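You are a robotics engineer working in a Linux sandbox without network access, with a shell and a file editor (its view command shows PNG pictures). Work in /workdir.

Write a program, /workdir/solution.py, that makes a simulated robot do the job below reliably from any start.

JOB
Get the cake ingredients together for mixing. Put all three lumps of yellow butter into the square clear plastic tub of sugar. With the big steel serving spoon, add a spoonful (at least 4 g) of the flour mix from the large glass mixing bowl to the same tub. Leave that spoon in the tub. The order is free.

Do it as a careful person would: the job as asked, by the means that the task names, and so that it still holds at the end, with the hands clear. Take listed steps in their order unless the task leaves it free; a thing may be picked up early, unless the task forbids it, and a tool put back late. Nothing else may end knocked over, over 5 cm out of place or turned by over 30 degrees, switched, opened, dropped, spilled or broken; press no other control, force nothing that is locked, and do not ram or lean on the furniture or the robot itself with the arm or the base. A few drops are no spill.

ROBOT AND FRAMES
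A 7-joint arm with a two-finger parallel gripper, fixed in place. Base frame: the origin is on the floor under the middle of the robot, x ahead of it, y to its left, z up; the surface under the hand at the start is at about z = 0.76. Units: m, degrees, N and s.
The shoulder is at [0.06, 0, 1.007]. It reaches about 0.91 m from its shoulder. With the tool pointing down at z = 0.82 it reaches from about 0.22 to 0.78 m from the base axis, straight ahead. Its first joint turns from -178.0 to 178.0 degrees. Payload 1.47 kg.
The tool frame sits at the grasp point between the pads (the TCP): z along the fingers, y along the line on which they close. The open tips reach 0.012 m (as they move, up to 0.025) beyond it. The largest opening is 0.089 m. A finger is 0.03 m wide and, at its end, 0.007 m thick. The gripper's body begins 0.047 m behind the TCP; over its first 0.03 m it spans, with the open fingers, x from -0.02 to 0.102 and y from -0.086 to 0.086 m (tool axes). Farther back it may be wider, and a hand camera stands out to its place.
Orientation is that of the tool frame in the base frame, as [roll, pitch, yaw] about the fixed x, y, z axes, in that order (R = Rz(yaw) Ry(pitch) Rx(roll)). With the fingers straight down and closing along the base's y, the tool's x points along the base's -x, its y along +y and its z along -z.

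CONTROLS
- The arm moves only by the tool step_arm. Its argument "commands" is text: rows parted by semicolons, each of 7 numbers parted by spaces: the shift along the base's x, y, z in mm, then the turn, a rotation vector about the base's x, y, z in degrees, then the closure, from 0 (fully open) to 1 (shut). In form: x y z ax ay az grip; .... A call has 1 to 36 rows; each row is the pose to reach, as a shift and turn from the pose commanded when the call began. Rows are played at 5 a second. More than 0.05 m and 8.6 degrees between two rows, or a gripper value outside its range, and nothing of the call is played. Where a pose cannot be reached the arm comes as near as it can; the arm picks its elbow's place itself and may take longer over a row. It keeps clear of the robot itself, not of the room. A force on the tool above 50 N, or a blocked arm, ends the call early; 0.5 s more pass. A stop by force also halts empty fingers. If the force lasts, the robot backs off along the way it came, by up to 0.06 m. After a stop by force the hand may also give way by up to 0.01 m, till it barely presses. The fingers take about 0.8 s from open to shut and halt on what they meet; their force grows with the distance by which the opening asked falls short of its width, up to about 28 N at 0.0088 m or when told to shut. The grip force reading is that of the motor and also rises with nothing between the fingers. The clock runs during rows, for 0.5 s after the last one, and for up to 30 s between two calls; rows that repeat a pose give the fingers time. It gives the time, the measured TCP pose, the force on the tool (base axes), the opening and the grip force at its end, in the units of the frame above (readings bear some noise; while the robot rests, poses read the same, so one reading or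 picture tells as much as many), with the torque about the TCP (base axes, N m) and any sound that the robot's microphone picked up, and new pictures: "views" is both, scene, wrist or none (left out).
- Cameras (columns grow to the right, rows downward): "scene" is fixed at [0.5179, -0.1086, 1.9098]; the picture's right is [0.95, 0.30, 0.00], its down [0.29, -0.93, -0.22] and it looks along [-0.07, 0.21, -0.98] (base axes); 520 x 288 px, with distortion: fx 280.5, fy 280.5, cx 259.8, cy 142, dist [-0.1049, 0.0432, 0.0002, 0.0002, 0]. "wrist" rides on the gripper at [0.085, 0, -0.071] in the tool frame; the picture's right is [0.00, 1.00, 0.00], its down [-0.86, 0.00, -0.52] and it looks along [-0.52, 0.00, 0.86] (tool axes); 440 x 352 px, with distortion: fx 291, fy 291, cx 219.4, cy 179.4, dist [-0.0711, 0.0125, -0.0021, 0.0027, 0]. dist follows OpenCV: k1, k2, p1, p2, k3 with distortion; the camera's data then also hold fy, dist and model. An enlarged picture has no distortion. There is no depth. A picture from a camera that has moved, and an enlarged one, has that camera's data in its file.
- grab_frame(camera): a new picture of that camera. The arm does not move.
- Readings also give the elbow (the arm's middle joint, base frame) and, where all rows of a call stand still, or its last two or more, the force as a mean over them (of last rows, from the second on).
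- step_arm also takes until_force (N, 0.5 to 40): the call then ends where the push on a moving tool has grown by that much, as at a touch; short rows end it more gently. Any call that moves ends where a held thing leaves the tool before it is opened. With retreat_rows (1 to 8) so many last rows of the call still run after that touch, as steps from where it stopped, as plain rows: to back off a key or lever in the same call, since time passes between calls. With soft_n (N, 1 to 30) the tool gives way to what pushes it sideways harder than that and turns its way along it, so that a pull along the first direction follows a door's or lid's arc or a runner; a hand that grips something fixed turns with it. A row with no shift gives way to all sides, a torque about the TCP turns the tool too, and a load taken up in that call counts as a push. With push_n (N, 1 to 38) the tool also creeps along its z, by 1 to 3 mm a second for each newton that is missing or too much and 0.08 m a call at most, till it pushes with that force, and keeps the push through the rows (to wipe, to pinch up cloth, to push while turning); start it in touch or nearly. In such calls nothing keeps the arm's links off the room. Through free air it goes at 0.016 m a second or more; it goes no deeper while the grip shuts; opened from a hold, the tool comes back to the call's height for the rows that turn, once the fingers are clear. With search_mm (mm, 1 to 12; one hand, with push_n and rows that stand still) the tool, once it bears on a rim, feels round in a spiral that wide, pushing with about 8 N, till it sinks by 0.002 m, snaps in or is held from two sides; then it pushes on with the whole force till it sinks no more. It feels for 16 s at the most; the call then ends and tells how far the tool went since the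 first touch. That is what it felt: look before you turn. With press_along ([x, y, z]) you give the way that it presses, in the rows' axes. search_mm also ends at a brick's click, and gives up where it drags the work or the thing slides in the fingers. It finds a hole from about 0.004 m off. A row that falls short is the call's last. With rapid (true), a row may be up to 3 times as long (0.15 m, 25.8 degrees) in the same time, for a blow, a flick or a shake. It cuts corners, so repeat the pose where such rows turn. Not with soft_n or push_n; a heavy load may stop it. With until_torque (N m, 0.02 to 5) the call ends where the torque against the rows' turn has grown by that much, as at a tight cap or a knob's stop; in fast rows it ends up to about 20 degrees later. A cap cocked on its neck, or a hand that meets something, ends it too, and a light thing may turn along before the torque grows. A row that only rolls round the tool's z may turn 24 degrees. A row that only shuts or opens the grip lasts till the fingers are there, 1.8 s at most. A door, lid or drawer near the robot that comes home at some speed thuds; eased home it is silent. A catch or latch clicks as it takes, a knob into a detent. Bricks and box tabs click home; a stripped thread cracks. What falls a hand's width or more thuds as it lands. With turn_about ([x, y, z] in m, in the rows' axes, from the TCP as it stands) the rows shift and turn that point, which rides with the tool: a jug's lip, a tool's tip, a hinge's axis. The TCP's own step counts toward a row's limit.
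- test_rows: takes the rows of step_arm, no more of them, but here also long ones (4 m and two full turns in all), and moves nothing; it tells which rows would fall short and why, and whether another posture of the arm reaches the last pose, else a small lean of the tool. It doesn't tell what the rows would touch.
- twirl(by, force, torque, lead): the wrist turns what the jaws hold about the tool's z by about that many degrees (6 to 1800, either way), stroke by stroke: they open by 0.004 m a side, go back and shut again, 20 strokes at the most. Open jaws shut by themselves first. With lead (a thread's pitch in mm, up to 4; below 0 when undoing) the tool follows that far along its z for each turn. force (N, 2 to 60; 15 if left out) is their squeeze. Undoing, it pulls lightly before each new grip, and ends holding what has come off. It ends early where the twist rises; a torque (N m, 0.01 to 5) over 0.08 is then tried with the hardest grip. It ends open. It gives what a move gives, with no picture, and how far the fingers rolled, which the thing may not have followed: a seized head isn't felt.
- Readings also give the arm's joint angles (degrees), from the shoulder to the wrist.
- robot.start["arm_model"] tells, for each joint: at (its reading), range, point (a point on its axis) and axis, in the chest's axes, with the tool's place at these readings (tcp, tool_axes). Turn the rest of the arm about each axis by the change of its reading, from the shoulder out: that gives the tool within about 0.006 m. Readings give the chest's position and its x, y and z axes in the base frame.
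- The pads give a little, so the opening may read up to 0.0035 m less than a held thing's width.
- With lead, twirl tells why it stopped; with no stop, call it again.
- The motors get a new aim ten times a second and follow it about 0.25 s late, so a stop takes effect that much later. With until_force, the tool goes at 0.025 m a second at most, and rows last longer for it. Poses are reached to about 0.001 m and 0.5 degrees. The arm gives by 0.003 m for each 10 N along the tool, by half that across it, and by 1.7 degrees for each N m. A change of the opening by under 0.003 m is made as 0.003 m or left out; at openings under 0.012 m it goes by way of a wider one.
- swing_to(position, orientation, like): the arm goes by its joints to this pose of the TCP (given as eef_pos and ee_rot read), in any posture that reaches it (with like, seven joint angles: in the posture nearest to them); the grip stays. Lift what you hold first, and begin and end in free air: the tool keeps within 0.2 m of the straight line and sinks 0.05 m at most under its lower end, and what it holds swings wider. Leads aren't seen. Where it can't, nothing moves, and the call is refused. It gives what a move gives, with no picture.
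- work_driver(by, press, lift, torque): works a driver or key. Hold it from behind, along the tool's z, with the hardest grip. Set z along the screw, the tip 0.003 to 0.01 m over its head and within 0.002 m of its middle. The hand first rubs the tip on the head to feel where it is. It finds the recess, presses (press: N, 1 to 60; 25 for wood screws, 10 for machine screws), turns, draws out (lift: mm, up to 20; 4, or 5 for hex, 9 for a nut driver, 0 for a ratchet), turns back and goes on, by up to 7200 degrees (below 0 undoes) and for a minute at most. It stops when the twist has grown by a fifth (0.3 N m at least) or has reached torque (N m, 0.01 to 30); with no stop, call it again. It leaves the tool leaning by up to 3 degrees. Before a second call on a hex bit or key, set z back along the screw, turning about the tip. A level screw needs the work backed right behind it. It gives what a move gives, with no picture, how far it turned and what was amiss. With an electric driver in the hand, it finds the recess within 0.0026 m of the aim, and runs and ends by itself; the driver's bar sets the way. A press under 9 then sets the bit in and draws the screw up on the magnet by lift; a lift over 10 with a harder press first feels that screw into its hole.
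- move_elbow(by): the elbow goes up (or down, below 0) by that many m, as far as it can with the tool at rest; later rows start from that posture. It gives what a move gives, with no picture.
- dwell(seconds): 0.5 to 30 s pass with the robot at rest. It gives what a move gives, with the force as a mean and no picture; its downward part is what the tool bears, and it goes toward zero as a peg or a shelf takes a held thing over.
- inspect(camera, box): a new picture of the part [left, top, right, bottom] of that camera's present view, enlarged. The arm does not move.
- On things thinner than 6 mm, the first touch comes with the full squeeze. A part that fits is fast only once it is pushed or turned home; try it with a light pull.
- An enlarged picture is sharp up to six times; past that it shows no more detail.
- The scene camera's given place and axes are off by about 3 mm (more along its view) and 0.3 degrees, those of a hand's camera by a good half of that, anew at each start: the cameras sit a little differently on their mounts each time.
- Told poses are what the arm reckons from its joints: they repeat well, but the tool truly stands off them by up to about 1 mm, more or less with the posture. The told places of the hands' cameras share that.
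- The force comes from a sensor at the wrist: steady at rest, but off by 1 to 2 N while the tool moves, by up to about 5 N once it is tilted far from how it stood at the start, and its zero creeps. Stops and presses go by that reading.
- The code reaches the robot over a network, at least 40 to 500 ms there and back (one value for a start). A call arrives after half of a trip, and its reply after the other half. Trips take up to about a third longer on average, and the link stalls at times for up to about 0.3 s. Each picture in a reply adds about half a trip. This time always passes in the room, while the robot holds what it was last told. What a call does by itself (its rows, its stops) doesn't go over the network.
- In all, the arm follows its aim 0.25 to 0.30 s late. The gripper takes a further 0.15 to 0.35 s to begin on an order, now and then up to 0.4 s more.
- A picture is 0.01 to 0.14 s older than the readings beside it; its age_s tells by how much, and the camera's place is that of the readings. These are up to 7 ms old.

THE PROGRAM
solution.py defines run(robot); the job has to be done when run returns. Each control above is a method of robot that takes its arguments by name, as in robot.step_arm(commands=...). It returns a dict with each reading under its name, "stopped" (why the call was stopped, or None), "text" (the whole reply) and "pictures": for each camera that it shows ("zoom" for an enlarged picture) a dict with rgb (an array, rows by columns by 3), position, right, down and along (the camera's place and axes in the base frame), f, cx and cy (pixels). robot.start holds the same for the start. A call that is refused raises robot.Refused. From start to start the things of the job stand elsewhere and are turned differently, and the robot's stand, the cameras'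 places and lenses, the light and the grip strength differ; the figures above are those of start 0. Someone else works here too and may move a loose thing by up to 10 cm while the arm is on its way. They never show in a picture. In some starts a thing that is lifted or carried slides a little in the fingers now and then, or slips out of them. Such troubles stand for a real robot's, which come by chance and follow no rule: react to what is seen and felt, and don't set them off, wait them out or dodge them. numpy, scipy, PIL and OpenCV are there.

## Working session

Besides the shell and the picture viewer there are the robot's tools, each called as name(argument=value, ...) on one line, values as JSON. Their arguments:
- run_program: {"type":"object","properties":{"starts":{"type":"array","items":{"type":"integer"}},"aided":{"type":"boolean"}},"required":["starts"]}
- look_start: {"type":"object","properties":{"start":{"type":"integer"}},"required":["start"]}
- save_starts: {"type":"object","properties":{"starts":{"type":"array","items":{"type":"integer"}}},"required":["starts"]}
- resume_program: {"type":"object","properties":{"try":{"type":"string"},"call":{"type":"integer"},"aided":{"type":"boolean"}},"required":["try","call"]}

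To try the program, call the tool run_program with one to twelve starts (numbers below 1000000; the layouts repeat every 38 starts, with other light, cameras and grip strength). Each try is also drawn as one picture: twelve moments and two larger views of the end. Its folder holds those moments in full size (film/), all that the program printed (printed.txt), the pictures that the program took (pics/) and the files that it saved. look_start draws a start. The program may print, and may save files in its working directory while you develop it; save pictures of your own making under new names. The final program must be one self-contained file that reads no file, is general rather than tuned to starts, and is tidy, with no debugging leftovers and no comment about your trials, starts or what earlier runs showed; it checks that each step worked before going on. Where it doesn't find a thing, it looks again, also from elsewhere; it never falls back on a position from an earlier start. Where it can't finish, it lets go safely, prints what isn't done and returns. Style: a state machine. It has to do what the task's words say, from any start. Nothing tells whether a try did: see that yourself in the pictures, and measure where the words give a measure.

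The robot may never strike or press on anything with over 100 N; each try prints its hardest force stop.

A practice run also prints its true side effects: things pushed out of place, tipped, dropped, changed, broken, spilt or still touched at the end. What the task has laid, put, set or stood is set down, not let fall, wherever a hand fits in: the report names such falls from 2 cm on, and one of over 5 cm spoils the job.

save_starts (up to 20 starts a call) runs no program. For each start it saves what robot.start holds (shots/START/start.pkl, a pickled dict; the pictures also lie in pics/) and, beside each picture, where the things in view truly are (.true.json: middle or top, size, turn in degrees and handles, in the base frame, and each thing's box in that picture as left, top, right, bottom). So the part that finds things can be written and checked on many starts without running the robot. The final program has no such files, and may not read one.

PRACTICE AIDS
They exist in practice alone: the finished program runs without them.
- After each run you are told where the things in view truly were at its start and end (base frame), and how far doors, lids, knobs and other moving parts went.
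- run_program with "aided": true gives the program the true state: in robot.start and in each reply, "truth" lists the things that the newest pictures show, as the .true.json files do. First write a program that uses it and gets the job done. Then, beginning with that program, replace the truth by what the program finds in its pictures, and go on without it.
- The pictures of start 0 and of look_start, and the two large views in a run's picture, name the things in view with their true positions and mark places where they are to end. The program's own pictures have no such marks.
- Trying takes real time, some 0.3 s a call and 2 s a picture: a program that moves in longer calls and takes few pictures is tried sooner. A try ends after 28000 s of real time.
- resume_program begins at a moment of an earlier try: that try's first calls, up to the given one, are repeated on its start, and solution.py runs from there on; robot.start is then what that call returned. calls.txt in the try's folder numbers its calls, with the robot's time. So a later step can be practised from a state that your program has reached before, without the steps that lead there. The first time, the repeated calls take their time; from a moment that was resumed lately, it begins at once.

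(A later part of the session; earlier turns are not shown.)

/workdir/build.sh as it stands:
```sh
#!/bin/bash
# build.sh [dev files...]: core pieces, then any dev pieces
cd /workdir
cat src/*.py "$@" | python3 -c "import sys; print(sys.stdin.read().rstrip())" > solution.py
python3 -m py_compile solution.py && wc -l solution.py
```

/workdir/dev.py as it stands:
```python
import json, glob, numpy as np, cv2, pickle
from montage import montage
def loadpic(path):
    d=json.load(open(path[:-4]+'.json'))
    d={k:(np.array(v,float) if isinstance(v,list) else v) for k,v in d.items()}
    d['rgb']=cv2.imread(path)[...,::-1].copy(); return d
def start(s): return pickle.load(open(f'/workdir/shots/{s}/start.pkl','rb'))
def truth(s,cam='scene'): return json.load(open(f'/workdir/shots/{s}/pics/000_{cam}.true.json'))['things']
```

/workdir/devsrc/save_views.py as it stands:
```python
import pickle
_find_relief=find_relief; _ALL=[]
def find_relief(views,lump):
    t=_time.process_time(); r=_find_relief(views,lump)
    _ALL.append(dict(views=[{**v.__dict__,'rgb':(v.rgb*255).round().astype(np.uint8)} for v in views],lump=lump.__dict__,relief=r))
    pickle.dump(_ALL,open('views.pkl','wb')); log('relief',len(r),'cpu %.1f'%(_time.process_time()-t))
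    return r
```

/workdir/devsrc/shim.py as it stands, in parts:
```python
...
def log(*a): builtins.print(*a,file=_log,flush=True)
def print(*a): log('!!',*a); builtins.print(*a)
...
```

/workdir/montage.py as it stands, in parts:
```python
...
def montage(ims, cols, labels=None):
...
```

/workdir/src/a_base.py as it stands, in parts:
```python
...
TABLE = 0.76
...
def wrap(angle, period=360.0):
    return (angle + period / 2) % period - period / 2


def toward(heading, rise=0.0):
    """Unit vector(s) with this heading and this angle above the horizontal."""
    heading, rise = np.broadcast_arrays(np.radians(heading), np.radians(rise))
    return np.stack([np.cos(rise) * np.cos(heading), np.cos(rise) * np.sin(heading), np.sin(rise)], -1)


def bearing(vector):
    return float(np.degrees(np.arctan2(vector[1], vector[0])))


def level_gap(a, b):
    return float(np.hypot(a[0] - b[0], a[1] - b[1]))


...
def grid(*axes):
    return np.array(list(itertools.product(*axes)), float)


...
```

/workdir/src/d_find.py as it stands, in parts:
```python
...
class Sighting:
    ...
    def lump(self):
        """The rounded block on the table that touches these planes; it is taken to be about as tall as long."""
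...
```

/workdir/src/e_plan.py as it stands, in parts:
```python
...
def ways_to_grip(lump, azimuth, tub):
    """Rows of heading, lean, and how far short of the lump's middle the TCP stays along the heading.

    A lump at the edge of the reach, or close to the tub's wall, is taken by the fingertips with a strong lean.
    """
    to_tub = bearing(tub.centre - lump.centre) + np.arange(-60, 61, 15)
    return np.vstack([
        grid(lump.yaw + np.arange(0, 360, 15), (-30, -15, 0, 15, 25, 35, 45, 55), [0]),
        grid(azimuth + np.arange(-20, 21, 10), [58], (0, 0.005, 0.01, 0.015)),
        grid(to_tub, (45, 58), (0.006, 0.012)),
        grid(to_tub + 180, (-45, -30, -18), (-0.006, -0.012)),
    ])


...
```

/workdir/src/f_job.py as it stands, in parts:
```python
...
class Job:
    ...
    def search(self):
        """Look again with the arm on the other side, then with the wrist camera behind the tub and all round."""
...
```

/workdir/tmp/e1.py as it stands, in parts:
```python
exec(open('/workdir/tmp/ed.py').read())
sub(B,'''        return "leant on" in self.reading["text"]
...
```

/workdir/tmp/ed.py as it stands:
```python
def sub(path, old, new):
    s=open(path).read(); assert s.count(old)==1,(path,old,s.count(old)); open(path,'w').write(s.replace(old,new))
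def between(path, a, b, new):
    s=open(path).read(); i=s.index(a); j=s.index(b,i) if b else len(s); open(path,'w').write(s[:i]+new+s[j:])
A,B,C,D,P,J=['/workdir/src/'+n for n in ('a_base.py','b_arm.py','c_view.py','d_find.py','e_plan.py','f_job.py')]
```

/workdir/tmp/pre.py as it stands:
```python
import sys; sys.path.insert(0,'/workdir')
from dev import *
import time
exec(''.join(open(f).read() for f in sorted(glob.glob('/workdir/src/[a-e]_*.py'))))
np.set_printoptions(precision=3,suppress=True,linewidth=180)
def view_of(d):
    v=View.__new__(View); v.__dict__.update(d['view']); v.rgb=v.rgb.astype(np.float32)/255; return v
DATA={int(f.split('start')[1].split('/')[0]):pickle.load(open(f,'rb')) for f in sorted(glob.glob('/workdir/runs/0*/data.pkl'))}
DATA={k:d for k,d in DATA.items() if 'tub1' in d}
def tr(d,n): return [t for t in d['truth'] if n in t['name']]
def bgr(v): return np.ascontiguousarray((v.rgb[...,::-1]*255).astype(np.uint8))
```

run_program(starts=[234,272,246,247,248,249])

```text
start 234: the program ran to its end; ended at 460 s after 215 calls; force stops 0; side effects: none; picture: runs/062_start234/film.png
truly, at the start (base frame, m): butter piece middle [0.275, 0.17, 0.784], turned 104.0 degrees; clear plastic tub middle [0.532, -0.023, 0.831], turned 73.0 degrees; butter piece middle [0.641, 0.014, 0.789], turned -4.0 degrees; butter piece middle [0.763, 0.285, 0.782], turned -143.0 degrees; steel serving spoon middle [0.702, -0.26, 0.833], turned -173.0 degrees; large glass mixing bowl middle [0.654, -0.267, 0.813], turned -90.0 degrees
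truly, at the end (base frame, m): butter piece middle [0.556, -0.014, 0.802], turned 96.0 degrees; clear plastic tub middle [0.532, -0.023, 0.831], turned 73.0 degrees; butter piece middle [0.519, 0.006, 0.8], turned -76.0 degrees; butter piece middle [0.548, -0.055, 0.792], turned -68.0 degrees; steel serving spoon middle [0.562, -0.008, 0.866], turned -152.0 degrees; large glass mixing bowl middle [0.654, -0.267, 0.813], turned -90.0 degrees; salt mill plunger middle [0.718, 0.151, 0.878], slid to -0.0 (shut 0.0, open 0.016); steel salt mill middle [0.718, 0.151, 0.812], turned -90.0 degrees; baking powder lid middle [0.794, -0.198, 0.857], turned -105.0 degrees; strawberry middle [0.776, 0.06, 0.781], turned 8.0 degrees; strawberry middle [0.797, 0.028, 0.78], turned -134.0 degrees; strawberry middle [0.794, 0.078, 0.784], turned 71.0 degrees; strawberry middle [0.817, 0.014, 0.788], turned -168.0 degrees; strawberry middle [0.78, 0.104, 0.781], turned 33.0 degrees; strawberry middle [0.806, 0.101, 0.797], turned -40.0 degrees; strawberry middle [0.814, 0.049, 0.784], turned -62.0 degrees
truly, parts that move: salt mill plunger slides from 0 (shut) to 16 (open) mm: -0 at the start, -0 to -0 on the way, -0 at the end
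grip_lump: the lump is no longer where it was seen
Done: the butter, a spoonful of flour and the spoon are in the tub.

start 272: the program ran to its end; ended at 652 s after 328 calls; force stops 0; side effects: none; picture: runs/062_start272/film.png
truly, at the start (base frame, m): butter piece middle [0.275, 0.17, 0.784], turned 104.0 degrees; clear plastic tub middle [0.532, -0.023, 0.831], turned 73.0 degrees; butter piece middle [0.641, 0.013, 0.789], turned -4.0 degrees; butter piece middle [0.764, 0.285, 0.782], turned -143.0 degrees; steel serving spoon middle [0.702, -0.26, 0.833], turned -173.0 degrees; large glass mixing bowl middle [0.654, -0.267, 0.813], turned -90.0 degrees
truly, at the end (base frame, m): butter piece middle [0.53, -0.01, 0.791], turned 124.0 degrees; clear plastic tub middle [0.532, -0.024, 0.831], turned 73.0 degrees; butter piece middle [0.503, -0.043, 0.8], turned -158.0 degrees; butter piece middle [0.549, -0.056, 0.792], turned 128.0 degrees; steel serving spoon middle [0.5, -0.041, 0.871], turned 26.0 degrees; large glass mixing bowl middle [0.654, -0.267, 0.813], turned -90.0 degrees; salt mill plunger middle [0.718, 0.15, 0.878], slid to -0.0 (shut 0.0, open 0.016); steel salt mill middle [0.718, 0.15, 0.812], turned -90.0 degrees; baking powder lid middle [0.794, -0.198, 0.857], turned -105.0 degrees; strawberry middle [0.776, 0.06, 0.781], turned 8.0 degrees; strawberry middle [0.797, 0.028, 0.78], turned -134.0 degrees; strawberry middle [0.794, 0.078, 0.784], turned 71.0 degrees; strawberry middle [0.817, 0.014, 0.788], turned -168.0 degrees; strawberry middle [0.78, 0.104, 0.781], turned 33.0 degrees; strawberry middle [0.806, 0.101, 0.797], turned -40.0 degrees; strawberry middle [0.814, 0.049, 0.784], turned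 -62.0 degrees
truly, parts that move: salt mill plunger slides from 0 (shut) to 16 (open) mm: -0 at the start, -0 to -0 on the way, -0 at the end
grip_lump: the held thing slipped
grip_lump: the held thing slipped
carry_lump: the held thing slipped
Done: the butter, a spoonful of flour and the spoon are in the tub.

start 246: the program ran to its end; ended at 650 s after 313 calls; force stops 0; side effects: none; picture: runs/062_start246/film.png
truly, at the start (base frame, m): butter piece middle [0.357, 0.042, 0.784], turned -126.0 degrees; clear plastic tub middle [0.59, 0.122, 0.831], turned -90.0 degrees; butter piece middle [0.424, 0.386, 0.789], turned 132.0 degrees; butter piece middle [0.619, 0.433, 0.782], turned 34.0 degrees; steel serving spoon middle [0.702, -0.11, 0.833], turned -173.0 degrees; large glass mixing bowl middle [0.654, -0.117, 0.813], turned -90.0 degrees
truly, at the end (base frame, m): butter piece middle [0.61, 0.093, 0.798], turned -10.0 degrees; clear plastic tub middle [0.59, 0.121, 0.831], turned -91.0 degrees; butter piece middle [0.566, 0.111, 0.794], turned 28.0 degrees; butter piece middle [0.61, 0.14, 0.795], turned -163.0 degrees; steel serving spoon middle [0.562, 0.094, 0.877], turned 46.0 degrees; large glass mixing bowl middle [0.654, -0.117, 0.813], turned -90.0 degrees; salt mill plunger middle [0.718, 0.3, 0.878], slid to -0.0 (shut 0.0, open 0.016); baking powder lid middle [0.794, -0.048, 0.857], turned -105.0 degrees; steel salt mill middle [0.718, 0.3, 0.812], turned -90.0 degrees; strawberry middle [0.776, 0.21, 0.781], turned 8.0 degrees; strawberry middle [0.797, 0.178, 0.78], turned -134.0 degrees; strawberry middle [0.817, 0.164, 0.788], turned -168.0 degrees; strawberry middle [0.794, 0.228, 0.784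], turned 71.0 degrees; strawberry middle [0.814, 0.199, 0.784], turned -62.0 degrees; strawberry middle [0.807, 0.251, 0.797], turned -40.0 degrees; strawberry middle [0.827, 0.225, 0.804], turned 44.0 degrees
truly, parts that move: salt mill plunger slides from 0 (shut) to 16 (open) mm: -0 at the start, -0 to -0 on the way, -0 at the end
grip_lump: the lump is no longer where it was seen
grip_lump: the held thing slipped
grip_lump: the held thing slipped
Done: the butter, a spoonful of flour and the spoon are in the tub.

start 247: the program ran to its end; ended at 458 s after 212 calls; force stops 0; side effects: none; picture: runs/062_start247/film.png
truly, at the start (base frame, m): butter piece middle [0.47, 0.259, 0.784], turned -96.0 degrees; clear plastic tub middle [0.44, 0.105, 0.831], turned -158.0 degrees; butter piece middle [0.318, 0.363, 0.789], turned 129.0 degrees; butter piece middle [0.6, 0.09, 0.782], turned 120.0 degrees; steel serving spoon middle [0.702, -0.11, 0.833], turned -173.0 degrees; large glass mixing bowl middle [0.654, -0.117, 0.813], turned -90.0 degrees
truly, at the end (base frame, m): butter piece middle [0.42, 0.13, 0.793], turned -80.0 degrees; clear plastic tub middle [0.44, 0.105, 0.831], turned -158.0 degrees; butter piece middle [0.43, 0.079, 0.801], turned 47.0 degrees; butter piece middle [0.458, 0.091, 0.797], turned 57.0 degrees; steel serving spoon middle [0.424, 0.074, 0.872], turned 64.0 degrees; large glass mixing bowl middle [0.654, -0.117, 0.813], turned -90.0 degrees; salt mill plunger middle [0.718, 0.3, 0.878], slid to -0.0 (shut 0.0, open 0.016)
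truly, parts that move: salt mill plunger slides from 0 (shut) to 16 (open) mm: -0 at the start, -0 to -0 on the way, -0 at the end
grip_lump: the lump is no longer where it was seen
Done: the butter, a spoonful of flour and the spoon are in the tub.

start 248: the program ran to its end; ended at 511 s after 256 calls; force stops 0; side effects: none; picture: runs/062_start248/film.png
truly, at the start (base frame, m): butter piece middle [0.283, 0.268, 0.784], turned 93.0 degrees; clear plastic tub middle [0.478, 0.186, 0.831], turned -76.0 degrees; butter piece middle [0.422, 0.44, 0.789], turned 33.0 degrees; butter piece middle [0.65, 0.421, 0.782], turned -106.0 degrees; steel serving spoon middle [0.702, -0.01, 0.833], turned -173.0 degrees; large glass mixing bowl middle [0.654, -0.017, 0.813], turned -90.0 degrees
truly, at the end (base frame, m): butter piece middle [0.451, 0.168, 0.803], turned 30.0 degrees; clear plastic tub middle [0.478, 0.186, 0.831], turned -76.0 degrees; butter piece middle [0.489, 0.21, 0.794], turned -123.0 degrees; butter piece middle [0.488, 0.157, 0.794], turned 78.0 degrees; steel serving spoon middle [0.51, 0.168, 0.872], turned 147.0 degrees; large glass mixing bowl middle [0.654, -0.017, 0.813], turned -90.0 degrees; salt mill plunger middle [0.718, 0.4, 0.878], slid to -0.0 (shut 0.0, open 0.016); baking powder lid middle [0.794, 0.052, 0.857], turned -105.0 degrees; steel salt mill middle [0.718, 0.4, 0.812], turned -90.0 degrees
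truly, parts that move: salt mill plunger slides from 0 (shut) to 16 (open) mm: -0 at the start, -0 to -0 on the way, -0 at the end
grip_lump: the held thing slipped
Done: the butter, a spoonful of flour and the spoon are in the tub.

start 249: the program ran to its end; ended at 443 s after 192 calls; force stops 0; side effects: none; picture: runs/062_start249/film.png
truly, at the start (base frame, m): butter piece middle [0.37, 0.245, 0.784], turned -41.0 degrees; clear plastic tub middle [0.534, 0.093, 0.831], turned 81.0 degrees; butter piece middle [0.622, 0.307, 0.789], turned -146.0 degrees; butter piece middle [0.601, 0.214, 0.782], turned -129.0 degrees; steel serving spoon middle [0.752, -0.11, 0.833], turned -173.0 degrees; large glass mixing bowl middle [0.704, -0.117, 0.813], turned -90.0 degrees
truly, at the end (base frame, m): butter piece middle [0.544, 0.095, 0.785], turned -70.0 degrees; clear plastic tub middle [0.534, 0.093, 0.831], turned 81.0 degrees; butter piece middle [0.503, 0.105, 0.795], turned 149.0 degrees; butter piece middle [0.555, 0.068, 0.805], turned -66.0 degrees; steel serving spoon middle [0.563, 0.114, 0.874], turned -143.0 degrees; large glass mixing bowl middle [0.704, -0.117, 0.813], turned -90.0 degrees; salt mill plunger middle [0.768, 0.3, 0.878], slid to -0.0 (shut 0.0, open 0.016); baking powder lid middle [0.844, -0.048, 0.857], turned -105.0 degrees; steel salt mill middle [0.768, 0.3, 0.812], turned -90.0 degrees
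truly, parts that move: salt mill plunger slides from 0 (shut) to 16 (open) mm: -0 at the start, -0 to -0 on the way, -0 at the end
Done: the butter, a spoonful of flour and the spoon are in the tub.
```

```bash
cd /workdir; for s in 272 246 248; do echo "=== $s"; grep -n -B7 -A3 '!! .*slipped' runs/062_start$s/log.txt | cut -c1-230 | grep -v "^--" | sed 's/np.float64//g' | grep -v 'STATE recover' | tail -n 40; grep -A0 'Lump(' runs/062_start$s/log.txt | sed 's/np.float64//g; s/array//g' | python -c "
import sys,re
for l in sys.stdin: print(re.sub(r'(\d\.\d{4})\d+',r'\1',l.strip())[:330])"; done
```

```text
=== 272
106-  89 step_arm t177.3 p[0.6488, 0.0184, 0.7917] rot[-179.8, 18.1, 4.7] F[0.2, -0.2, 0.1] gap 0.0581 sq 0.2 ask 0.0583 q[-14, 53, 26, 69, -20, 80, 8] 
107-  90 step_arm t179.1 p[0.6488, 0.0184, 0.7917] rot[-179.8, 18.1, 4.7] F[0.1, 0.1, -0.1] gap 0.0585 sq 0.0 ask 0.0578 q[-14, 53, 26, 69, -20, 80, 8] 
108-  91 step_arm t180.7 p[0.6488, 0.0184, 0.7918] rot[-179.8, 18.1, 4.7] F[0.0, 0.0, 0.1] gap 0.0573 sq 0.5 ask 0.0573 q[-14, 53, 26, 69, -20, 80, 8] 
109-  92 step_arm t182.3 p[0.6488, 0.0183, 0.7919] rot[-179.8, 18.1, 4.7] F[0.2, -0.2, 0.3] gap 0.0526 sq 0.6 ask 0.0525 q[-14, 53, 26, 69, -20, 80, 8] 
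110-  93 step_arm t185.0 p[0.649, 0.0184, 0.7921] rot[-179.8, 18.1, 4.7] F[0.1, 0.2, 0.1] gap 0.0499 sq 6.8 ask 0.0479 q[-14, 53, 26, 69, -20, 80, 8] 
111-  94 step_arm t186.6 p[0.6489, 0.0184, 0.799] rot[-179.8, 18.1, 4.7] F[0.0, 0.0, -0.7] gap 0.0499 sq 6.9 ask 0.0479 q[-14, 52, 26, 69, -20, 81, 8] 
112-  95 step_arm t188.2 p[0.6491, 0.0195, 0.8473] rot[-179.8, 17.8, 4.7] F[0.0, 0.0, 0.0] gap 0.0468 sq 0.0 ask 0.0479 q[-14, 49, 26, 67, -18, 86, 7] stopped in row 6: the held thing left the tool
113:!! grip_lump: the held thing slipped
115-  96 dwell t189.8 p[0.649, 0.0195, 0.8471] rot[-179.8, 17.9, 4.6] F[-0.01, 0.09, -0.09] M[-0.04, 0.03, 0.01] gap 0.0468 sq 0.1 q[-14, 49, 26, 67, -18, 86, 7] 
116-  97 step_arm t191.2 p[0.6491, 0.0196, 0.8472] rot[-179.8, 17.9, 4.6] F[0.0, 0.1, -0.1] gap 0.0577 sq 0.1 ask 0.0578 q[-14, 49, 26, 67, -18, 86, 7] 
226-  189 step_arm t375.3 p[0.6509, 0.0322, 0.7911] rot[179.7, 18.3, 9.5] F[0.1, 0.1, -0.2] gap 0.0554 sq 0.0 ask 0.0557 q[-12, 54, 26, 68, -22, 81, 5] 
227-  190 step_arm t376.8 p[0.6509, 0.0323, 0.791] rot[179.7, 18.3, 9.5] F[0.1, 0.2, -0.2] gap 0.0558 sq 0.1 ask 0.0552 q[-12, 54, 26, 68, -22, 81, 5] 
228-  191 step_arm t378.3 p[0.6509, 0.0322, 0.7911] rot[179.7, 18.3, 9.5] F[0.1, 0.1, -0.1] gap 0.0542 sq 0.3 ask 0.0547 q[-12, 54, 26, 68, -22, 81, 5] 
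229-  192 step_arm t380.2 p[0.6509, 0.0322, 0.7911] rot[179.9, 18.2, 9.6] F[0.1, 0.3, -0.2] gap 0.0542 sq 0.0 ask 0.0542 q[-12, 54, 26, 68, -22, 81, 5] 
230-  193 step_arm t381.8 p[0.6509, 0.0321, 0.7911] rot[179.9, 18.2, 9.6] F[0.0, 0.2, 0.0] gap 0.0534 sq 0.7 ask 0.0537 q[-12, 54, 26, 68, -22, 81, 5] 
231-  194 step_arm t383.2 p[0.6509, 0.0322, 0.7913] rot[179.9, 18.2, 9.6] F[0.1, 0.7, 0.0] gap 0.0488 sq 7.6 ask 0.0491 q[-12, 54, 26, 68, -22, 81, 5] 
232-  195 step_arm t384.1 p[0.6512, 0.0322, 0.796] rot[179.9, 18.1, 9.6] F[-0.1, 0.4, -0.3] gap 0.0491 sq 0.1 ask 0.0491 q[-12, 54, 26, 68, -22, 82, 5] stopped in row 3: the held thing left the tool
233:!! grip_lump: the held thing slipped
235-  196 dwell t385.6 p[0.6512, 0.0322, 0.7959] rot[179.9, 18.2, 9.6] F[0.07, 0.32, -0.22] M[-0.05, 0.03, 0.01] gap 0.0491 sq 0.1 q[-12, 54, 26, 68, -22, 82, 5] 
236-  197 step_arm t386.6 p[0.6512, 0.0322, 0.796] rot[179.9, 18.2, 9.6] F[0.1, 0.3, -0.2] gap 0.0605 sq 0.1 ask 0.0601 q[-12, 54, 26, 68, -22, 82, 5] 
293-  247 step_arm t477.5 p[0.6498, 0.0327, 0.7914] rot[-179.9, 18.2, 12.2] F[0.0, 0.1, 0.2] gap 0.0495 sq 0.8 ask 0.0493 q[-11, 53, 24, 69, -21, 81, 2] 
294-  248 step_arm t479.7 p[0.6499, 0.0327, 0.7919] rot[180.0, 18.2, 12.2] F[0.1, 0.2, 0.1] gap 0.0468 sq 7.6 ask 0.0447 q[-11, 53, 24, 69, -21, 81, 2] 
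295-  249 step_arm t481.3 p[0.6498, 0.0326, 0.7998] rot[180.0, 18.2, 12.2] F[0.1, 0.2, -0.9] gap 0.0468 sq 7.3 ask 0.0448 q[-11, 52, 24, 69, -20, 81, 2] 
296-  250 step_arm t483.1 p[0.6502, 0.0332, 0.8469] rot[180.0, 18.2, 12.3] F[0.1, 0.2, -0.6] gap 0.0468 sq 7.4 ask 0.0448 q[-10, 49, 24, 66, -19, 87, 1] 
297-   -> 
298-STATE carry_lump cpu 89.0
299-  251 step_arm t486.6 p[0.6501, 0.0334, 0.9579] rot[180.0, 18.1, 12.2] F[0.1, 0.0, 0.3] gap 0.0452 sq 0.1 ask 0.0448 q[-7, 47, 24, 50, -18, 103, -1] stopped in row 4: the held thing left the tool
300:!! carry_lump: the held thing slipped
302-  252 dwell t488.1 p[0.6501, 0.0334, 0.9576] rot[-179.9, 18.3, 12.3] F[0.11, 0.14, -0.15] M[-0.03, 0.03, 0.01] gap 0.0452 sq 0.1 q[-7, 48, 24, 50, -18, 104, -1] 
303-  253 step_arm t489.3 p[0.6501, 0.0334, 0.9576] rot[-179.9, 18.3, 12.3] F[0.1, 0.2, -0.1] gap 0.0562 sq 0.1 ask 0.0562 q[-7, 48, 24, 50, -18, 104, -1] 
-> (Lump(centre=([0.275, 0.176, 0.782]), yaw=(105.8898), half=((0.0196), (0.0202), (0.0219))), Grip(pose=Pose(p=([0.275, 0.176, 0.794]), heading=(345.8898), lean=(-30.0)), entry=Pose(p=([0.321, 0.164, 0.926]), heading=(345.8898), lean=(-30.0)), width=(0.0431)))
--
-> (Lump(centre=([0.643, 0.018, 0.789]), yaw=(-12.0757), half=((0.0199), (0.0264), (0.0285))), Grip(pose=Pose(p=([0.649, 0.019, 0.792]), heading=(4.6375), lean=(-18.0)), entry=Pose(p=([0.649, 0.019, 0.847]), heading=(4.6375), lean=(-18.0)), width=(0.0537)))
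--
-> (Lump(centre=([0.764, 0.289, 0.783]), yaw=(118.6858), half=((0.0180), (0.0211), (0.0228))), Grip(pose=Pose(p=([0.75 , 0.284, 0.792]), heading=(22.3237), lean=(58.0)), entry=Pose(p=([0.75 , 0.284, 0.847]), heading=(22.3237), lean=(58.0)), width=(0.0369)))
--
-> (Lump(centre=([0.64 , 0.03 , 0.789]), yaw=(-22.0368), half=((0.0191), (0.0272), (0.0294))), Grip(pose=Pose(p=([0.651, 0.032, 0.792]), heading=(9.5385), lean=(-18.0)), entry=Pose(p=([0.651, 0.032, 0.847]), heading=(9.5385), lean=(-18.0)), width=(0.0542)))
--
-> (Lump(centre=([0.638, 0.03 , 0.788]), yaw=(77.6766), half=((0.0260), (0.0201), (0.0281))), Grip(pose=Pose(p=([0.65 , 0.033, 0.792]), heading=(12.2258), lean=(-18.0)), entry=Pose(p=([0.65 , 0.033, 0.847]), heading=(12.2258), lean=(-18.0)), width=(0.0532)))
--
-> (Lump(centre=([0.643, 0.02 , 0.787]), yaw=(94.5458), half=((0.0254), (0.0208), (0.0274))), Grip(pose=Pose(p=([0.643, 0.02 , 0.793]), heading=(379.5458), lean=(-30.0)), entry=Pose(p=([0.643, 0.02 , 0.848]), heading=(379.5458), lean=(-30.0)), width=(0.0521)))
=== 246
85-  70 step_arm t140.3 p[0.3854, -0.0264, 0.7897] rot[-179.9, 0.0, -43.9] F[-0.1, -0.1, -0.2] gap 0.0417 sq 0.0 ask 0.0417 q[-29, -6, 25, 158, 6, 28, 35] 
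86-  71 step_arm t141.8 p[0.3854, -0.0264, 0.7897] rot[-179.9, 0.0, -43.9] F[-0.1, -0.2, -0.2] gap 0.0417 sq 0.1 ask 0.0412 q[-29, -6, 25, 158, 6, 28, 35] 
87-  72 step_arm t143.4 p[0.3854, -0.0264, 0.7897] rot[-179.9, 0.0, -43.9] F[0.0, -0.1, -0.3] gap 0.0409 sq 0.1 ask 0.0407 q[-29, -6, 25, 158, 6, 28, 35] 
88-  73 step_arm t145.2 p[0.3854, -0.0264, 0.7897] rot[-179.9, 0.0, -43.9] F[-0.1, 0.0, -0.1] gap 0.04 sq 0.9 ask 0.0402 q[-29, -6, 25, 158, 6, 28, 35] 
89-  74 step_arm t147.2 p[0.3854, -0.0264, 0.7898] rot[-179.9, 0.0, -43.9] F[-0.1, -0.3, -0.2] gap 0.0384 sq 7.7 ask 0.0357 q[-29, -6, 25, 158, 6, 28, 35] 
90-  75 step_arm t148.8 p[0.3849, -0.0264, 0.7974] rot[-179.9, 0.0, -43.9] F[-0.2, -0.3, -0.7] gap 0.0384 sq 7.5 ask 0.0357 q[-28, -8, 25, 158, 7, 30, 34] 
91-  76 step_arm t150.3 p[0.3857, -0.027, 0.8454] rot[179.9, 0.1, -43.9] F[-0.4, -0.1, -0.3] gap 0.0356 sq 0.1 ask 0.0357 q[-29, -17, 26, 155, 11, 41, 30] stopped in row 6: the held thing left the tool
92:!! grip_lump: the held thing slipped
94-  77 dwell t151.9 p[0.3857, -0.027, 0.8453] rot[179.9, 0.2, -43.9] F[-0.12, -0.14, -0.28] M[0.02, -0.03, -0.01] gap 0.0356 sq 0.1 q[-29, -17, 26, 155, 11, 41, 31] 
95-  78 step_arm t153.2 p[0.3857, -0.027, 0.8453] rot[179.9, 0.2, -43.9] F[0.0, -0.1, -0.2] gap 0.0468 sq 0.1 ask 0.0466 q[-29, -17, 26, 155, 11, 41, 31] 
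266-  220 step_arm t439.5 p[0.3873, -0.0261, 0.7908] rot[-180.0, 0.4, 51.6] F[0.0, 0.0, 0.2] gap 0.0395 sq 0.1 ask 0.0396 q[16, -6, -22, 158, -5, 28, -52] 
267-  221 step_arm t441.1 p[0.3873, -0.0261, 0.7908] rot[-180.0, 0.4, 51.6] F[0.0, 0.1, 0.2] gap 0.0389 sq 0.1 ask 0.0391 q[16, -6, -22, 158, -5, 28, -52] 
268-  222 step_arm t442.7 p[0.3873, -0.0261, 0.7908] rot[-180.0, 0.4, 51.6] F[0.1, 0.2, 0.3] gap 0.0389 sq 0.0 ask 0.0386 q[16, -6, -22, 158, -5, 28, -52] 
269-  223 step_arm t444.4 p[0.3873, -0.0261, 0.7908] rot[-180.0, 0.4, 51.6] F[-0.1, 0.1, 0.3] gap 0.0384 sq 0.5 ask 0.0381 q[16, -6, -22, 158, -5, 28, -52] 
270-  224 step_arm t446.3 p[0.3874, -0.0261, 0.7909] rot[-180.0, 0.4, 51.6] F[0.2, 0.0, 0.5] gap 0.0361 sq 8.3 ask 0.0334 q[16, -6, -22, 157, -5, 28, -52] 
271-  225 step_arm t448.0 p[0.3876, -0.0261, 0.7979] rot[-180.0, 0.4, 51.6] F[-0.3, 0.2, -0.3] gap 0.0361 sq 8.3 ask 0.0334 q[16, -7, -22, 157, -6, 30, -52] 
272-  226 step_arm t449.3 p[0.387, -0.0262, 0.8406] rot[179.7, 0.3, 51.7] F[-0.1, 0.1, 0.1] gap 0.0336 sq 0.1 ask 0.0334 q[15, -16, -20, 156, -9, 40, -49] stopped in row 5: the held thing left the tool
273:!! grip_lump: the held thing slipped
275-  227 dwell t450.9 p[0.387, -0.0262, 0.8405] rot[179.8, 0.3, 51.6] F[-0.02, 0.09, 0.13] M[-0.03, 0.01, -0.01] gap 0.0336 sq 0.0 q[15, -16, -20, 156, -9, 40, -49] 
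276-  228 step_arm t452.4 p[0.387, -0.0262, 0.8406] rot[179.8, 0.3, 51.6] F[0.0, 0.1, 0.1] gap 0.0445 sq 0.0 ask 0.0446 q[15, -16, -20, 156, -9, 40, -49] 
-> (Lump(centre=([0.36 , 0.041, 0.784]), yaw=(144.1682), half=((0.0178), (0.0220), (0.0238))), Grip(pose=Pose(p=([0.36 , 0.041, 0.793]), heading=(414.1682), lean=(-15.0)), entry=Pose(p=([0.36 , 0.041, 0.848]), heading=(414.1682), lean=(-15.0)), width=(0.0357)))
--
-> (Lump(centre=([ 0.385, -0.026,  0.784]), yaw=(45.9919), half=((0.0218), (0.0179), (0.0236))), Grip(pose=Pose(p=([ 0.385, -0.026,  0.789]), heading=(315.9919), lean=(0.0)), entry=Pose(p=([ 0.385, -0.026,  0.844]), heading=(315.9919), lean=(0.0)), width=(0.0437)))
--
-> (Lump(centre=([0.427, 0.388, 0.79 ]), yaw=(138.2249), half=((0.0185), (0.0279), (0.0301))), Grip(pose=Pose(p=([0.427, 0.388, 0.793]), heading=(408.2249), lean=(15.0)), entry=Pose(p=([0.427, 0.388, 0.848]), heading=(408.2249), lean=(15.0)), width=(0.0371)))
--
-> (Lump(centre=([0.623, 0.434, 0.783]), yaw=(125.1440), half=((0.0182), (0.0209), (0.0226))), Grip(pose=Pose(p=([0.623, 0.434, 0.794]), heading=(395.1440), lean=(25.0)), entry=Pose(p=([0.623, 0.434, 0.849]), heading=(395.1440), lean=(25.0)), width=(0.0365)))
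--
-> (Lump(centre=([ 0.388, -0.027,  0.785]), yaw=(51.6385), half=((0.0234), (0.0188), (0.0253))), Grip(pose=Pose(p=([ 0.388, -0.027,  0.79 ]), heading=(51.6385), lean=(0.0)), entry=Pose(p=([ 0.388, -0.027,  0.845]), heading=(51.6385), lean=(0.0)), width=(0.0376)))
--
-> (Lump(centre=([ 0.392, -0.028,  0.781]), yaw=(-36.6497), half=((0.0188), (0.0197), (0.0213))), Grip(pose=Pose(p=([ 0.392, -0.028,  0.79 ]), heading=(-36.6497), lean=(0.0)), entry=Pose(p=([ 0.392, -0.028,  0.845]), heading=(-36.6497), lean=(0.0)), width=(0.0394)))
=== 248
124-  107 step_arm t208.2 p[0.2839, 0.2708, 0.793] rot[179.8, 15.3, 4.3] F[-0.6, 0.5, 0.8] gap 0.0412 sq 0.1 ask 0.0409 q[38, 5, 7, 143, 13, 45, 31] 
125-  108 step_arm t209.7 p[0.2839, 0.2708, 0.793] rot[179.8, 15.3, 4.3] F[-0.4, 0.4, 0.9] gap 0.04 sq 0.0 ask 0.0404 q[38, 5, 7, 143, 13, 45, 31] 
126-  109 step_arm t211.3 p[0.2839, 0.2708, 0.793] rot[179.8, 15.3, 4.3] F[-0.5, 0.3, 0.8] gap 0.04 sq 0.0 ask 0.0399 q[38, 5, 7, 143, 13, 45, 31] 
127-  110 step_arm t212.8 p[0.2839, 0.2707, 0.793] rot[179.8, 15.3, 4.3] F[-0.6, 0.5, 1.0] gap 0.0396 sq 0.8 ask 0.0394 q[38, 5, 7, 143, 13, 45, 31] 
128-  111 step_arm t214.8 p[0.284, 0.2708, 0.7931] rot[179.8, 15.3, 4.3] F[-0.4, 0.4, 1.1] gap 0.0376 sq 7.1 ask 0.0348 q[38, 5, 7, 143, 13, 45, 31] 
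129-  112 step_arm t216.4 p[0.2839, 0.2705, 0.801] rot[179.8, 15.3, 4.3] F[-0.7, 0.9, 0.2] gap 0.0376 sq 6.9 ask 0.0348 q[38, 4, 7, 142, 13, 47, 31] 
130-  113 step_arm t218.4 p[0.2838, 0.2705, 0.8485] rot[179.9, 15.0, 4.2] F[-0.7, 0.4, 0.5] gap 0.0348 sq 0.0 ask 0.0348 q[38, -3, 7, 141, 12, 55, 32] stopped in row 6: the held thing left the tool
131:!! grip_lump: the held thing slipped
133-  114 dwell t220.0 p[0.2838, 0.2704, 0.8484] rot[179.9, 15.0, 4.2] F[-0.64, 0.55, 0.47] M[-0.08, -0.11, 0.02] gap 0.0348 sq 0.0 q[38, -3, 7, 141, 12, 55, 32] 
134-  115 step_arm t221.2 p[0.2838, 0.2704, 0.8484] rot[179.9, 15.0, 4.2] F[-0.6, 0.6, 0.3] gap 0.0456 sq 0.1 ask 0.0458 q[38, -3, 7, 141, 12, 55, 32] 
-> (Lump(centre=([0.422, 0.443, 0.789]), yaw=(121.1792), half=((0.0266), (0.0214), (0.0287))), Grip(pose=Pose(p=([0.422, 0.443, 0.793]), heading=(121.1792), lean=(15.0)), entry=Pose(p=([0.422, 0.443, 0.848]), heading=(121.1792), lean=(15.0)), width=(0.0428)))
--
-> (Lump(centre=([0.283, 0.271, 0.782]), yaw=(94.2416), half=((0.0204), (0.0200), (0.0220))), Grip(pose=Pose(p=([0.283, 0.271, 0.793]), heading=(364.2416), lean=(-15.0)), entry=Pose(p=([0.283, 0.271, 0.848]), heading=(364.2416), lean=(-15.0)), width=(0.0408)))
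--
-> (Lump(centre=([0.651, 0.424, 0.784]), yaw=(64.3245), half=((0.0222), (0.0188), (0.0240))), Grip(pose=Pose(p=([0.651, 0.424, 0.794]), heading=(334.3245), lean=(35.0)), entry=Pose(p=([0.651, 0.424, 0.849]), heading=(334.3245), lean=(35.0)), width=(0.0444)))
--
-> (Lump(centre=([0.282, 0.269, 0.782]), yaw=(92.7051), half=((0.0208), (0.0191), (0.0224))), Grip(pose=Pose(p=([0.282, 0.269, 0.793]), heading=(362.7051), lean=(-15.0)), entry=Pose(p=([0.282, 0.269, 0.848]), heading=(362.7051), lean=(-15.0)), width=(0.0416)))
```

```bash
cd /workdir; cat > tmp/t_err.py <<'E'
exec(open('/workdir/tmp/pre.py').read())
import re,os
for pat in sys.argv[1:]:
    E=[];W=[]
    for f in sorted(glob.glob(f'runs/{pat}*/log.txt')):
        s=int(f.split('start')[1].split('/')[0]); T=[t for t in truth(s%38) if 'butter piece' in t['name']]; e=[]
        for l in open(f):
            m=re.search(r'Lump\(centre=array\(\[(.*?)\]\).*?half=\((.*?)\)\), Grip',l)
            if not m: continue
            c=np.array(eval('['+m[1]+']')); h=np.array(eval('['+m[2]+']')) if m[2].count('(')==m[2].count(')') else np.array(eval('['+m[2]+')]'))
            t=min(T,key=lambda t:level_gap(t['centre'],c))
            if level_gap(t['centre'],c)<0.012: e.append(c[:2]-t['centre'][:2]); W.append(np.sort(2*h[:2])-np.sort(t['size'][:2]))
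        E+=e
        if pat=='062': print(s,(1000*np.array(e)).round().tolist())
    if E: E=1000*np.array(E); print(pat,len(E),'mean',E.mean(0),'sd',E.std(0),'max',np.linalg.norm(E,axis=1).max().round(1),'size',1000*np.mean(W,0),1000*np.std(W,0))
E
python tmp/t_err.py 038 039 041 054 057 062; grep -h relief runs/062*/log.txt | tr '\n' ';'
cat > tmp/t_views.py <<'E'
exec(open('/workdir/tmp/pre.py').read())
ims=[];lab=[]
for a in sys.argv[1:]:
    r,k=a.split(':'); it=pickle.load(open(glob.glob(f'runs/{r}/views.pkl')[0],'rb'))[int(k)]
    v=view_of({'view':it['views'][-1]}); c=it['lump']['centre']; rel=it['relief']
    top=np.zeros((352,440,3),np.uint8); az=bearing(c-[0.06,0,0]); X,Y=toward(az),toward(az+90)
    def px(p): return (int(220-(p-c)@Y*800),int(176-(p-c)@X*800))
    for q in rel[np.argsort(rel[:,2])]:
        h=(q[2]-TABLE)/0.25; cv2.circle(top,px(q),2,(int(255*(1-min(h,1))),100,int(255*min(h,1))),-1)
    cv2.circle(top,(220,176),18,(0,255,255),1)
    ims+=[cv2.resize(x,None,fx=.75,fy=.75) for x in (bgr(v),top)]; lab+=[a,'']
cv2.imwrite('tmp/m.png',montage(ims,4,lab))
E
python tmp/t_views.py 062_start272:1 062_start272:2 062_start246:3 062_start248:2 062_start249:1 062_start249:2 062_start247:1 062_start234:0
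```

```text
038 36 mean [1.056 1.583] sd [1.999 1.891] max 5.1 size [ 0.483 -0.363] [1.725 1.65 ]
039 36 mean [1.944 2.194] sd [1.699 1.808] max 7.8 size [ 0.016 -0.538] [1.84  1.316]
057 36 mean [1.722 1.25 ] sd [1.216 1.516] max 4.5 size [ 0.08  -0.452] [2.261 1.494]
234 [[0.0, 0.0], [-1.0, 2.0], [1.0, 0.0]]
246 [[3.0, -1.0], [3.0, 2.0], [4.0, 1.0]]
247 [[1.0, -1.0], [2.0, -4.0], [3.0, -3.0]]
248 [[0.0, 3.0], [0.0, 3.0], [1.0, 3.0], [-1.0, 1.0]]
249 [[3.0, 2.0], [4.0, 2.0], [2.0, 3.0]]
272 [[0.0, 6.0], [2.0, 4.0], [1.0, 4.0], [2.0, 6.0]]
062 20 mean [1.5  1.65] sd [1.5   2.555] max 6.3 size [ 0.742 -0.425] [2.147 2.128]
relief 27609 cpu 5.6;relief 0 cpu 5.2;relief 32564 cpu 6.8;relief 6223 cpu 4.6;relief 888 cpu 5.2;relief 5559 cpu 5.2;relief 154 cpu 3.6;relief 6930 cpu 4.7;relief 10277 cpu 5.8;relief 5229 cpu 5.3;relief 26831 cpu 5.8;relief 18502 cpu 5.4;relief 5096 cpu 4.4;relief 9352 cpu 5.3;relief 7891 cpu 5.2;relief 6985 cpu 5.1;relief 12798 cpu 5.0;relief 1362 cpu 4.9;relief 4332 cpu 5.0;relief 11544 cpu 5.5;relief 17185 cpu 5.3;relief 1745 cpu 5.3;relief 23821 cpu 5.9;relief 35638 cpu 7.3;relief 21574 cpu 5.9;relief 31823 cpu 5.8;relief 30075 cpu 6.0;
```

View /workdir/tmp/m.png

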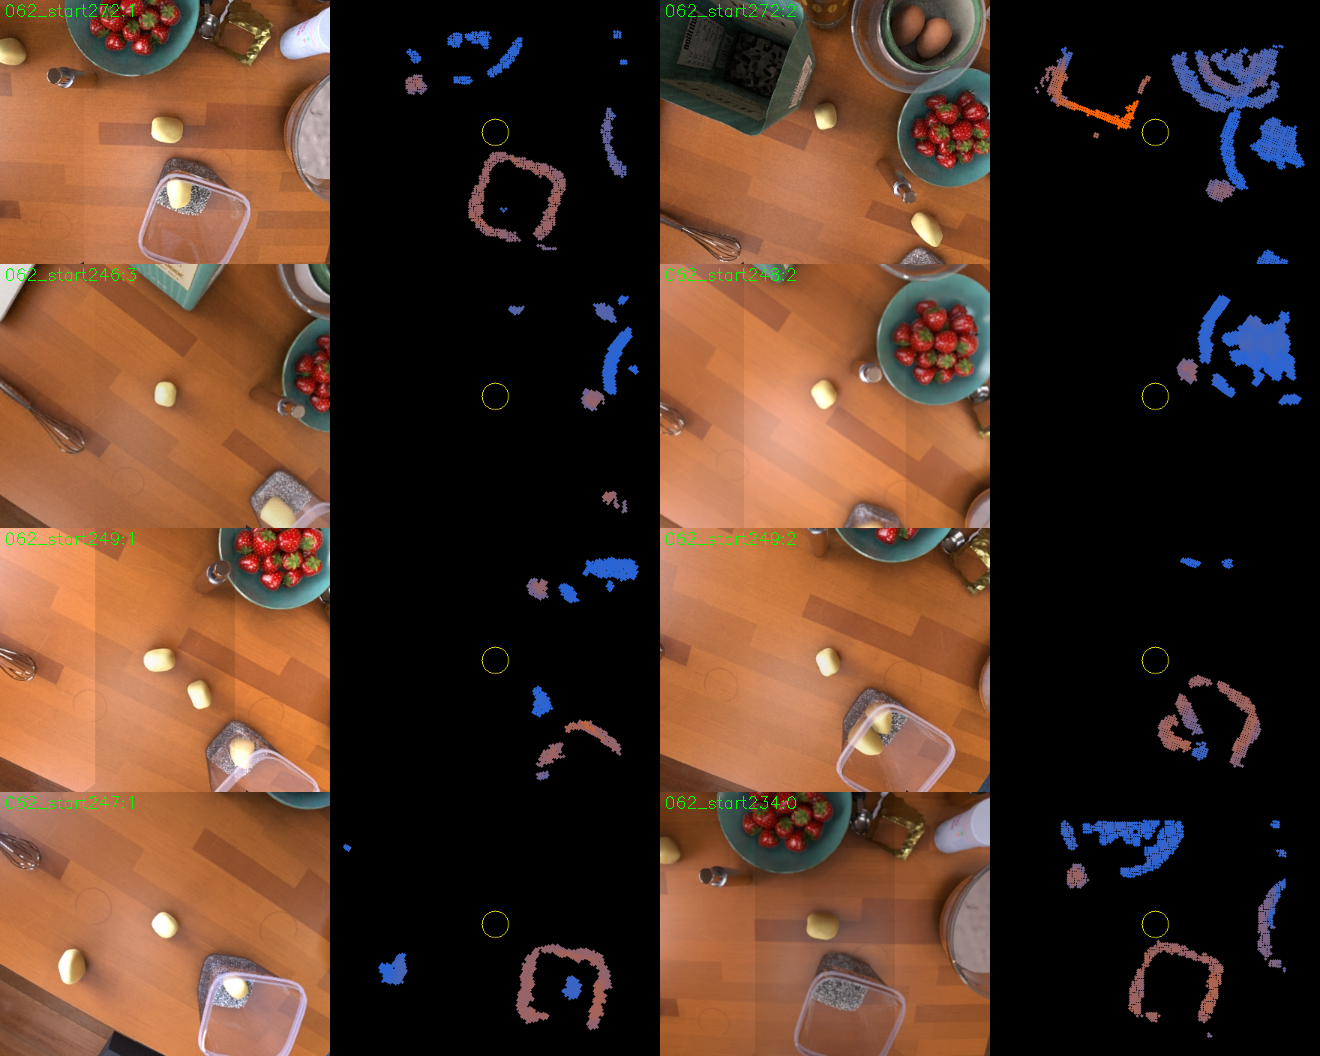

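```bash
cd /workdir; cat > tmp/t_slips.py <<'E'
import glob,re,sys
tot={}
for f in sorted(glob.glob('runs/0[3-9]*/log.txt')):
    L=open(f).read().split('\n'); grip=None; sq=None; run=f[5:8]
    for i,l in enumerate(L):
        m=re.search(r'Lump\(centre=array\(\[(.*?)\]\), yaw=np.float64\((.*?)\).*?Grip\(pose=Pose\(p=array\(\[(.*?)\]\), heading=np.float64\((.*?)\), lean=(?:np.float64\()?([-\d.]+).*width=np.float64\((.*?)\)',l)
        if m:
            c=eval('['+m[1]+']'); p=eval('['+m[3]+']')
            grip='c(%.2f,%.2f) short %2.0f skew %2.0f lean %3.0f w %.0f'%(c[0],c[1],1000*((c[0]-p[0])**2+(c[1]-p[1])**2)**.5,abs((float(m[4])-float(m[2])+45)%90-45),float(m[5]),1000*float(m[6]))
            tot[run]=tot.get(run,0)+1
        if l.startswith('!!') and ('slipped' in l or 'left the fingers' in l) and 'lump' in l.split(':')[0]:
            prev=[x for x in L[max(0,i-6):i] if 'step_arm' in x]
            z=re.search(r'p\[.*?, .*?, (.*?)\]',prev[-1])[1]; sq=re.search(r'gap (\S+) sq (\S+) ask (\S+)',prev[-2]) if len(prev)>1 else None
            print(f[5:-8],l[3:16],grip,'z',z,sq and sq.groups(),prev[-1].split(']')[-1][:20])
print(tot)
E
python tmp/t_slips.py
```

```text
030_start117 carry_lump: t c(0.62,0.22) short  0 skew  0 lean -15 w 40 z 0.9901 ('0.0389', '8.2', '0.0352')  stopped in row 7: t
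032_start130 carry_lump: t c(0.58,0.47) short  0 skew  0 lean  15 w 37 z 0.9884 ('0.0335', '5.5', '0.0321')  stopped in row 13: 
032_start136 grip_lump: th c(0.28,0.23) short  0 skew  0 lean -15 w 35 z 0.8495 ('0.0343', '6.6', '0.0324')  stopped in row 6: t
033_start146 carry_lump: t c(0.61,0.30) short  0 skew 45 lean -30 w 44 z 0.9426 ('0.0397', '8.5', '0.0369')  stopped in row 4: t
033_start147 carry_lump: t c(0.50,0.35) short  0 skew 15 lean -30 w 54 z 0.9897 ('0.0503', '5.1', '0.0488')  stopped in row 11: 
038_start170 grip_lump: th c(0.62,0.43) short  0 skew  0 lean  15 w 38 z 0.8459 ('0.0348', '9.2', '0.0311')  stopped in row 5: t
057_start211 grip_lump: th c(0.60,0.22) short  0 skew  0 lean -15 w 38 z 0.8492 ('0.0343', '7.3', '0.0318')  stopped in row 6: t
057_start220 carry_lump: t c(0.66,0.14) short  0 skew  0 lean   0 w 34 z 0.9892 ('0.0352', '5.9', '0.0320')  stopped in row 8: t
058_start25 grip_lump: th c(0.54,0.22) short 12 skew  3 lean -30 w 53 z 0.9081 ('0.0491', '5.9', '0.0473')  stopped in row 9: t
058_start25 release_lump: c(0.52,0.27) short  0 skew  0 lean -15 w 53 z 0.9521 ('0.0503', '5.2', '0.0491')  stopped in row 4: t
062_start246 grip_lump: th c(0.39,-0.03) short  0 skew  0 lean   0 w 44 z 0.8454 ('0.0384', '7.5', '0.0357')  stopped in row 6: t
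062_start246 grip_lump: th c(0.39,-0.03) short  0 skew  0 lean   0 w 38 z 0.8406 ('0.0361', '8.3', '0.0334')  stopped in row 5: t
062_start248 grip_lump: th c(0.28,0.27) short  0 skew  0 lean -15 w 41 z 0.8485 ('0.0376', '6.9', '0.0348')  stopped in row 6: t
062_start272 grip_lump: th c(0.64,0.02) short  6 skew 17 lean -18 w 54 z 0.8473 ('0.0499', '6.9', '0.0479')  stopped in row 6: t
062_start272 grip_lump: th c(0.64,0.03) short 11 skew 32 lean -18 w 54 z 0.796 ('0.0488', '7.6', '0.0491')  stopped in row 3: t
062_start272 carry_lump: t c(0.64,0.03) short 12 skew 25 lean -18 w 53 z 0.9579 ('0.0468', '7.4', '0.0448')  stopped in row 4: t
{'030': 42, '032': 44, '033': 40, '035': 9, '038': 39, '039': 38, '056': 1, '057': 40, '058': 24, '062': 27}
```

```bash
cd /workdir; python - <<'E'
exec(open('tmp/ed.py').read())
sub(P,'''    to_tub = bearing(tub.centre - lump.centre) + np.arange(-60, 61, 15)
    return np.vstack([
        grid(lump.yaw + np.arange(0, 360, 15), (-30''','''    headings = lump.yaw + np.arange(0, 360, 15)
    to_tub = headings[np.abs(wrap(headings - bearing(tub.centre - lump.centre))) < 68]
    return np.vstack([
        grid(headings, (-30''')
E
./build.sh devsrc/shim.py devsrc/save_views.py
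```

```text
1739 solution.py
```

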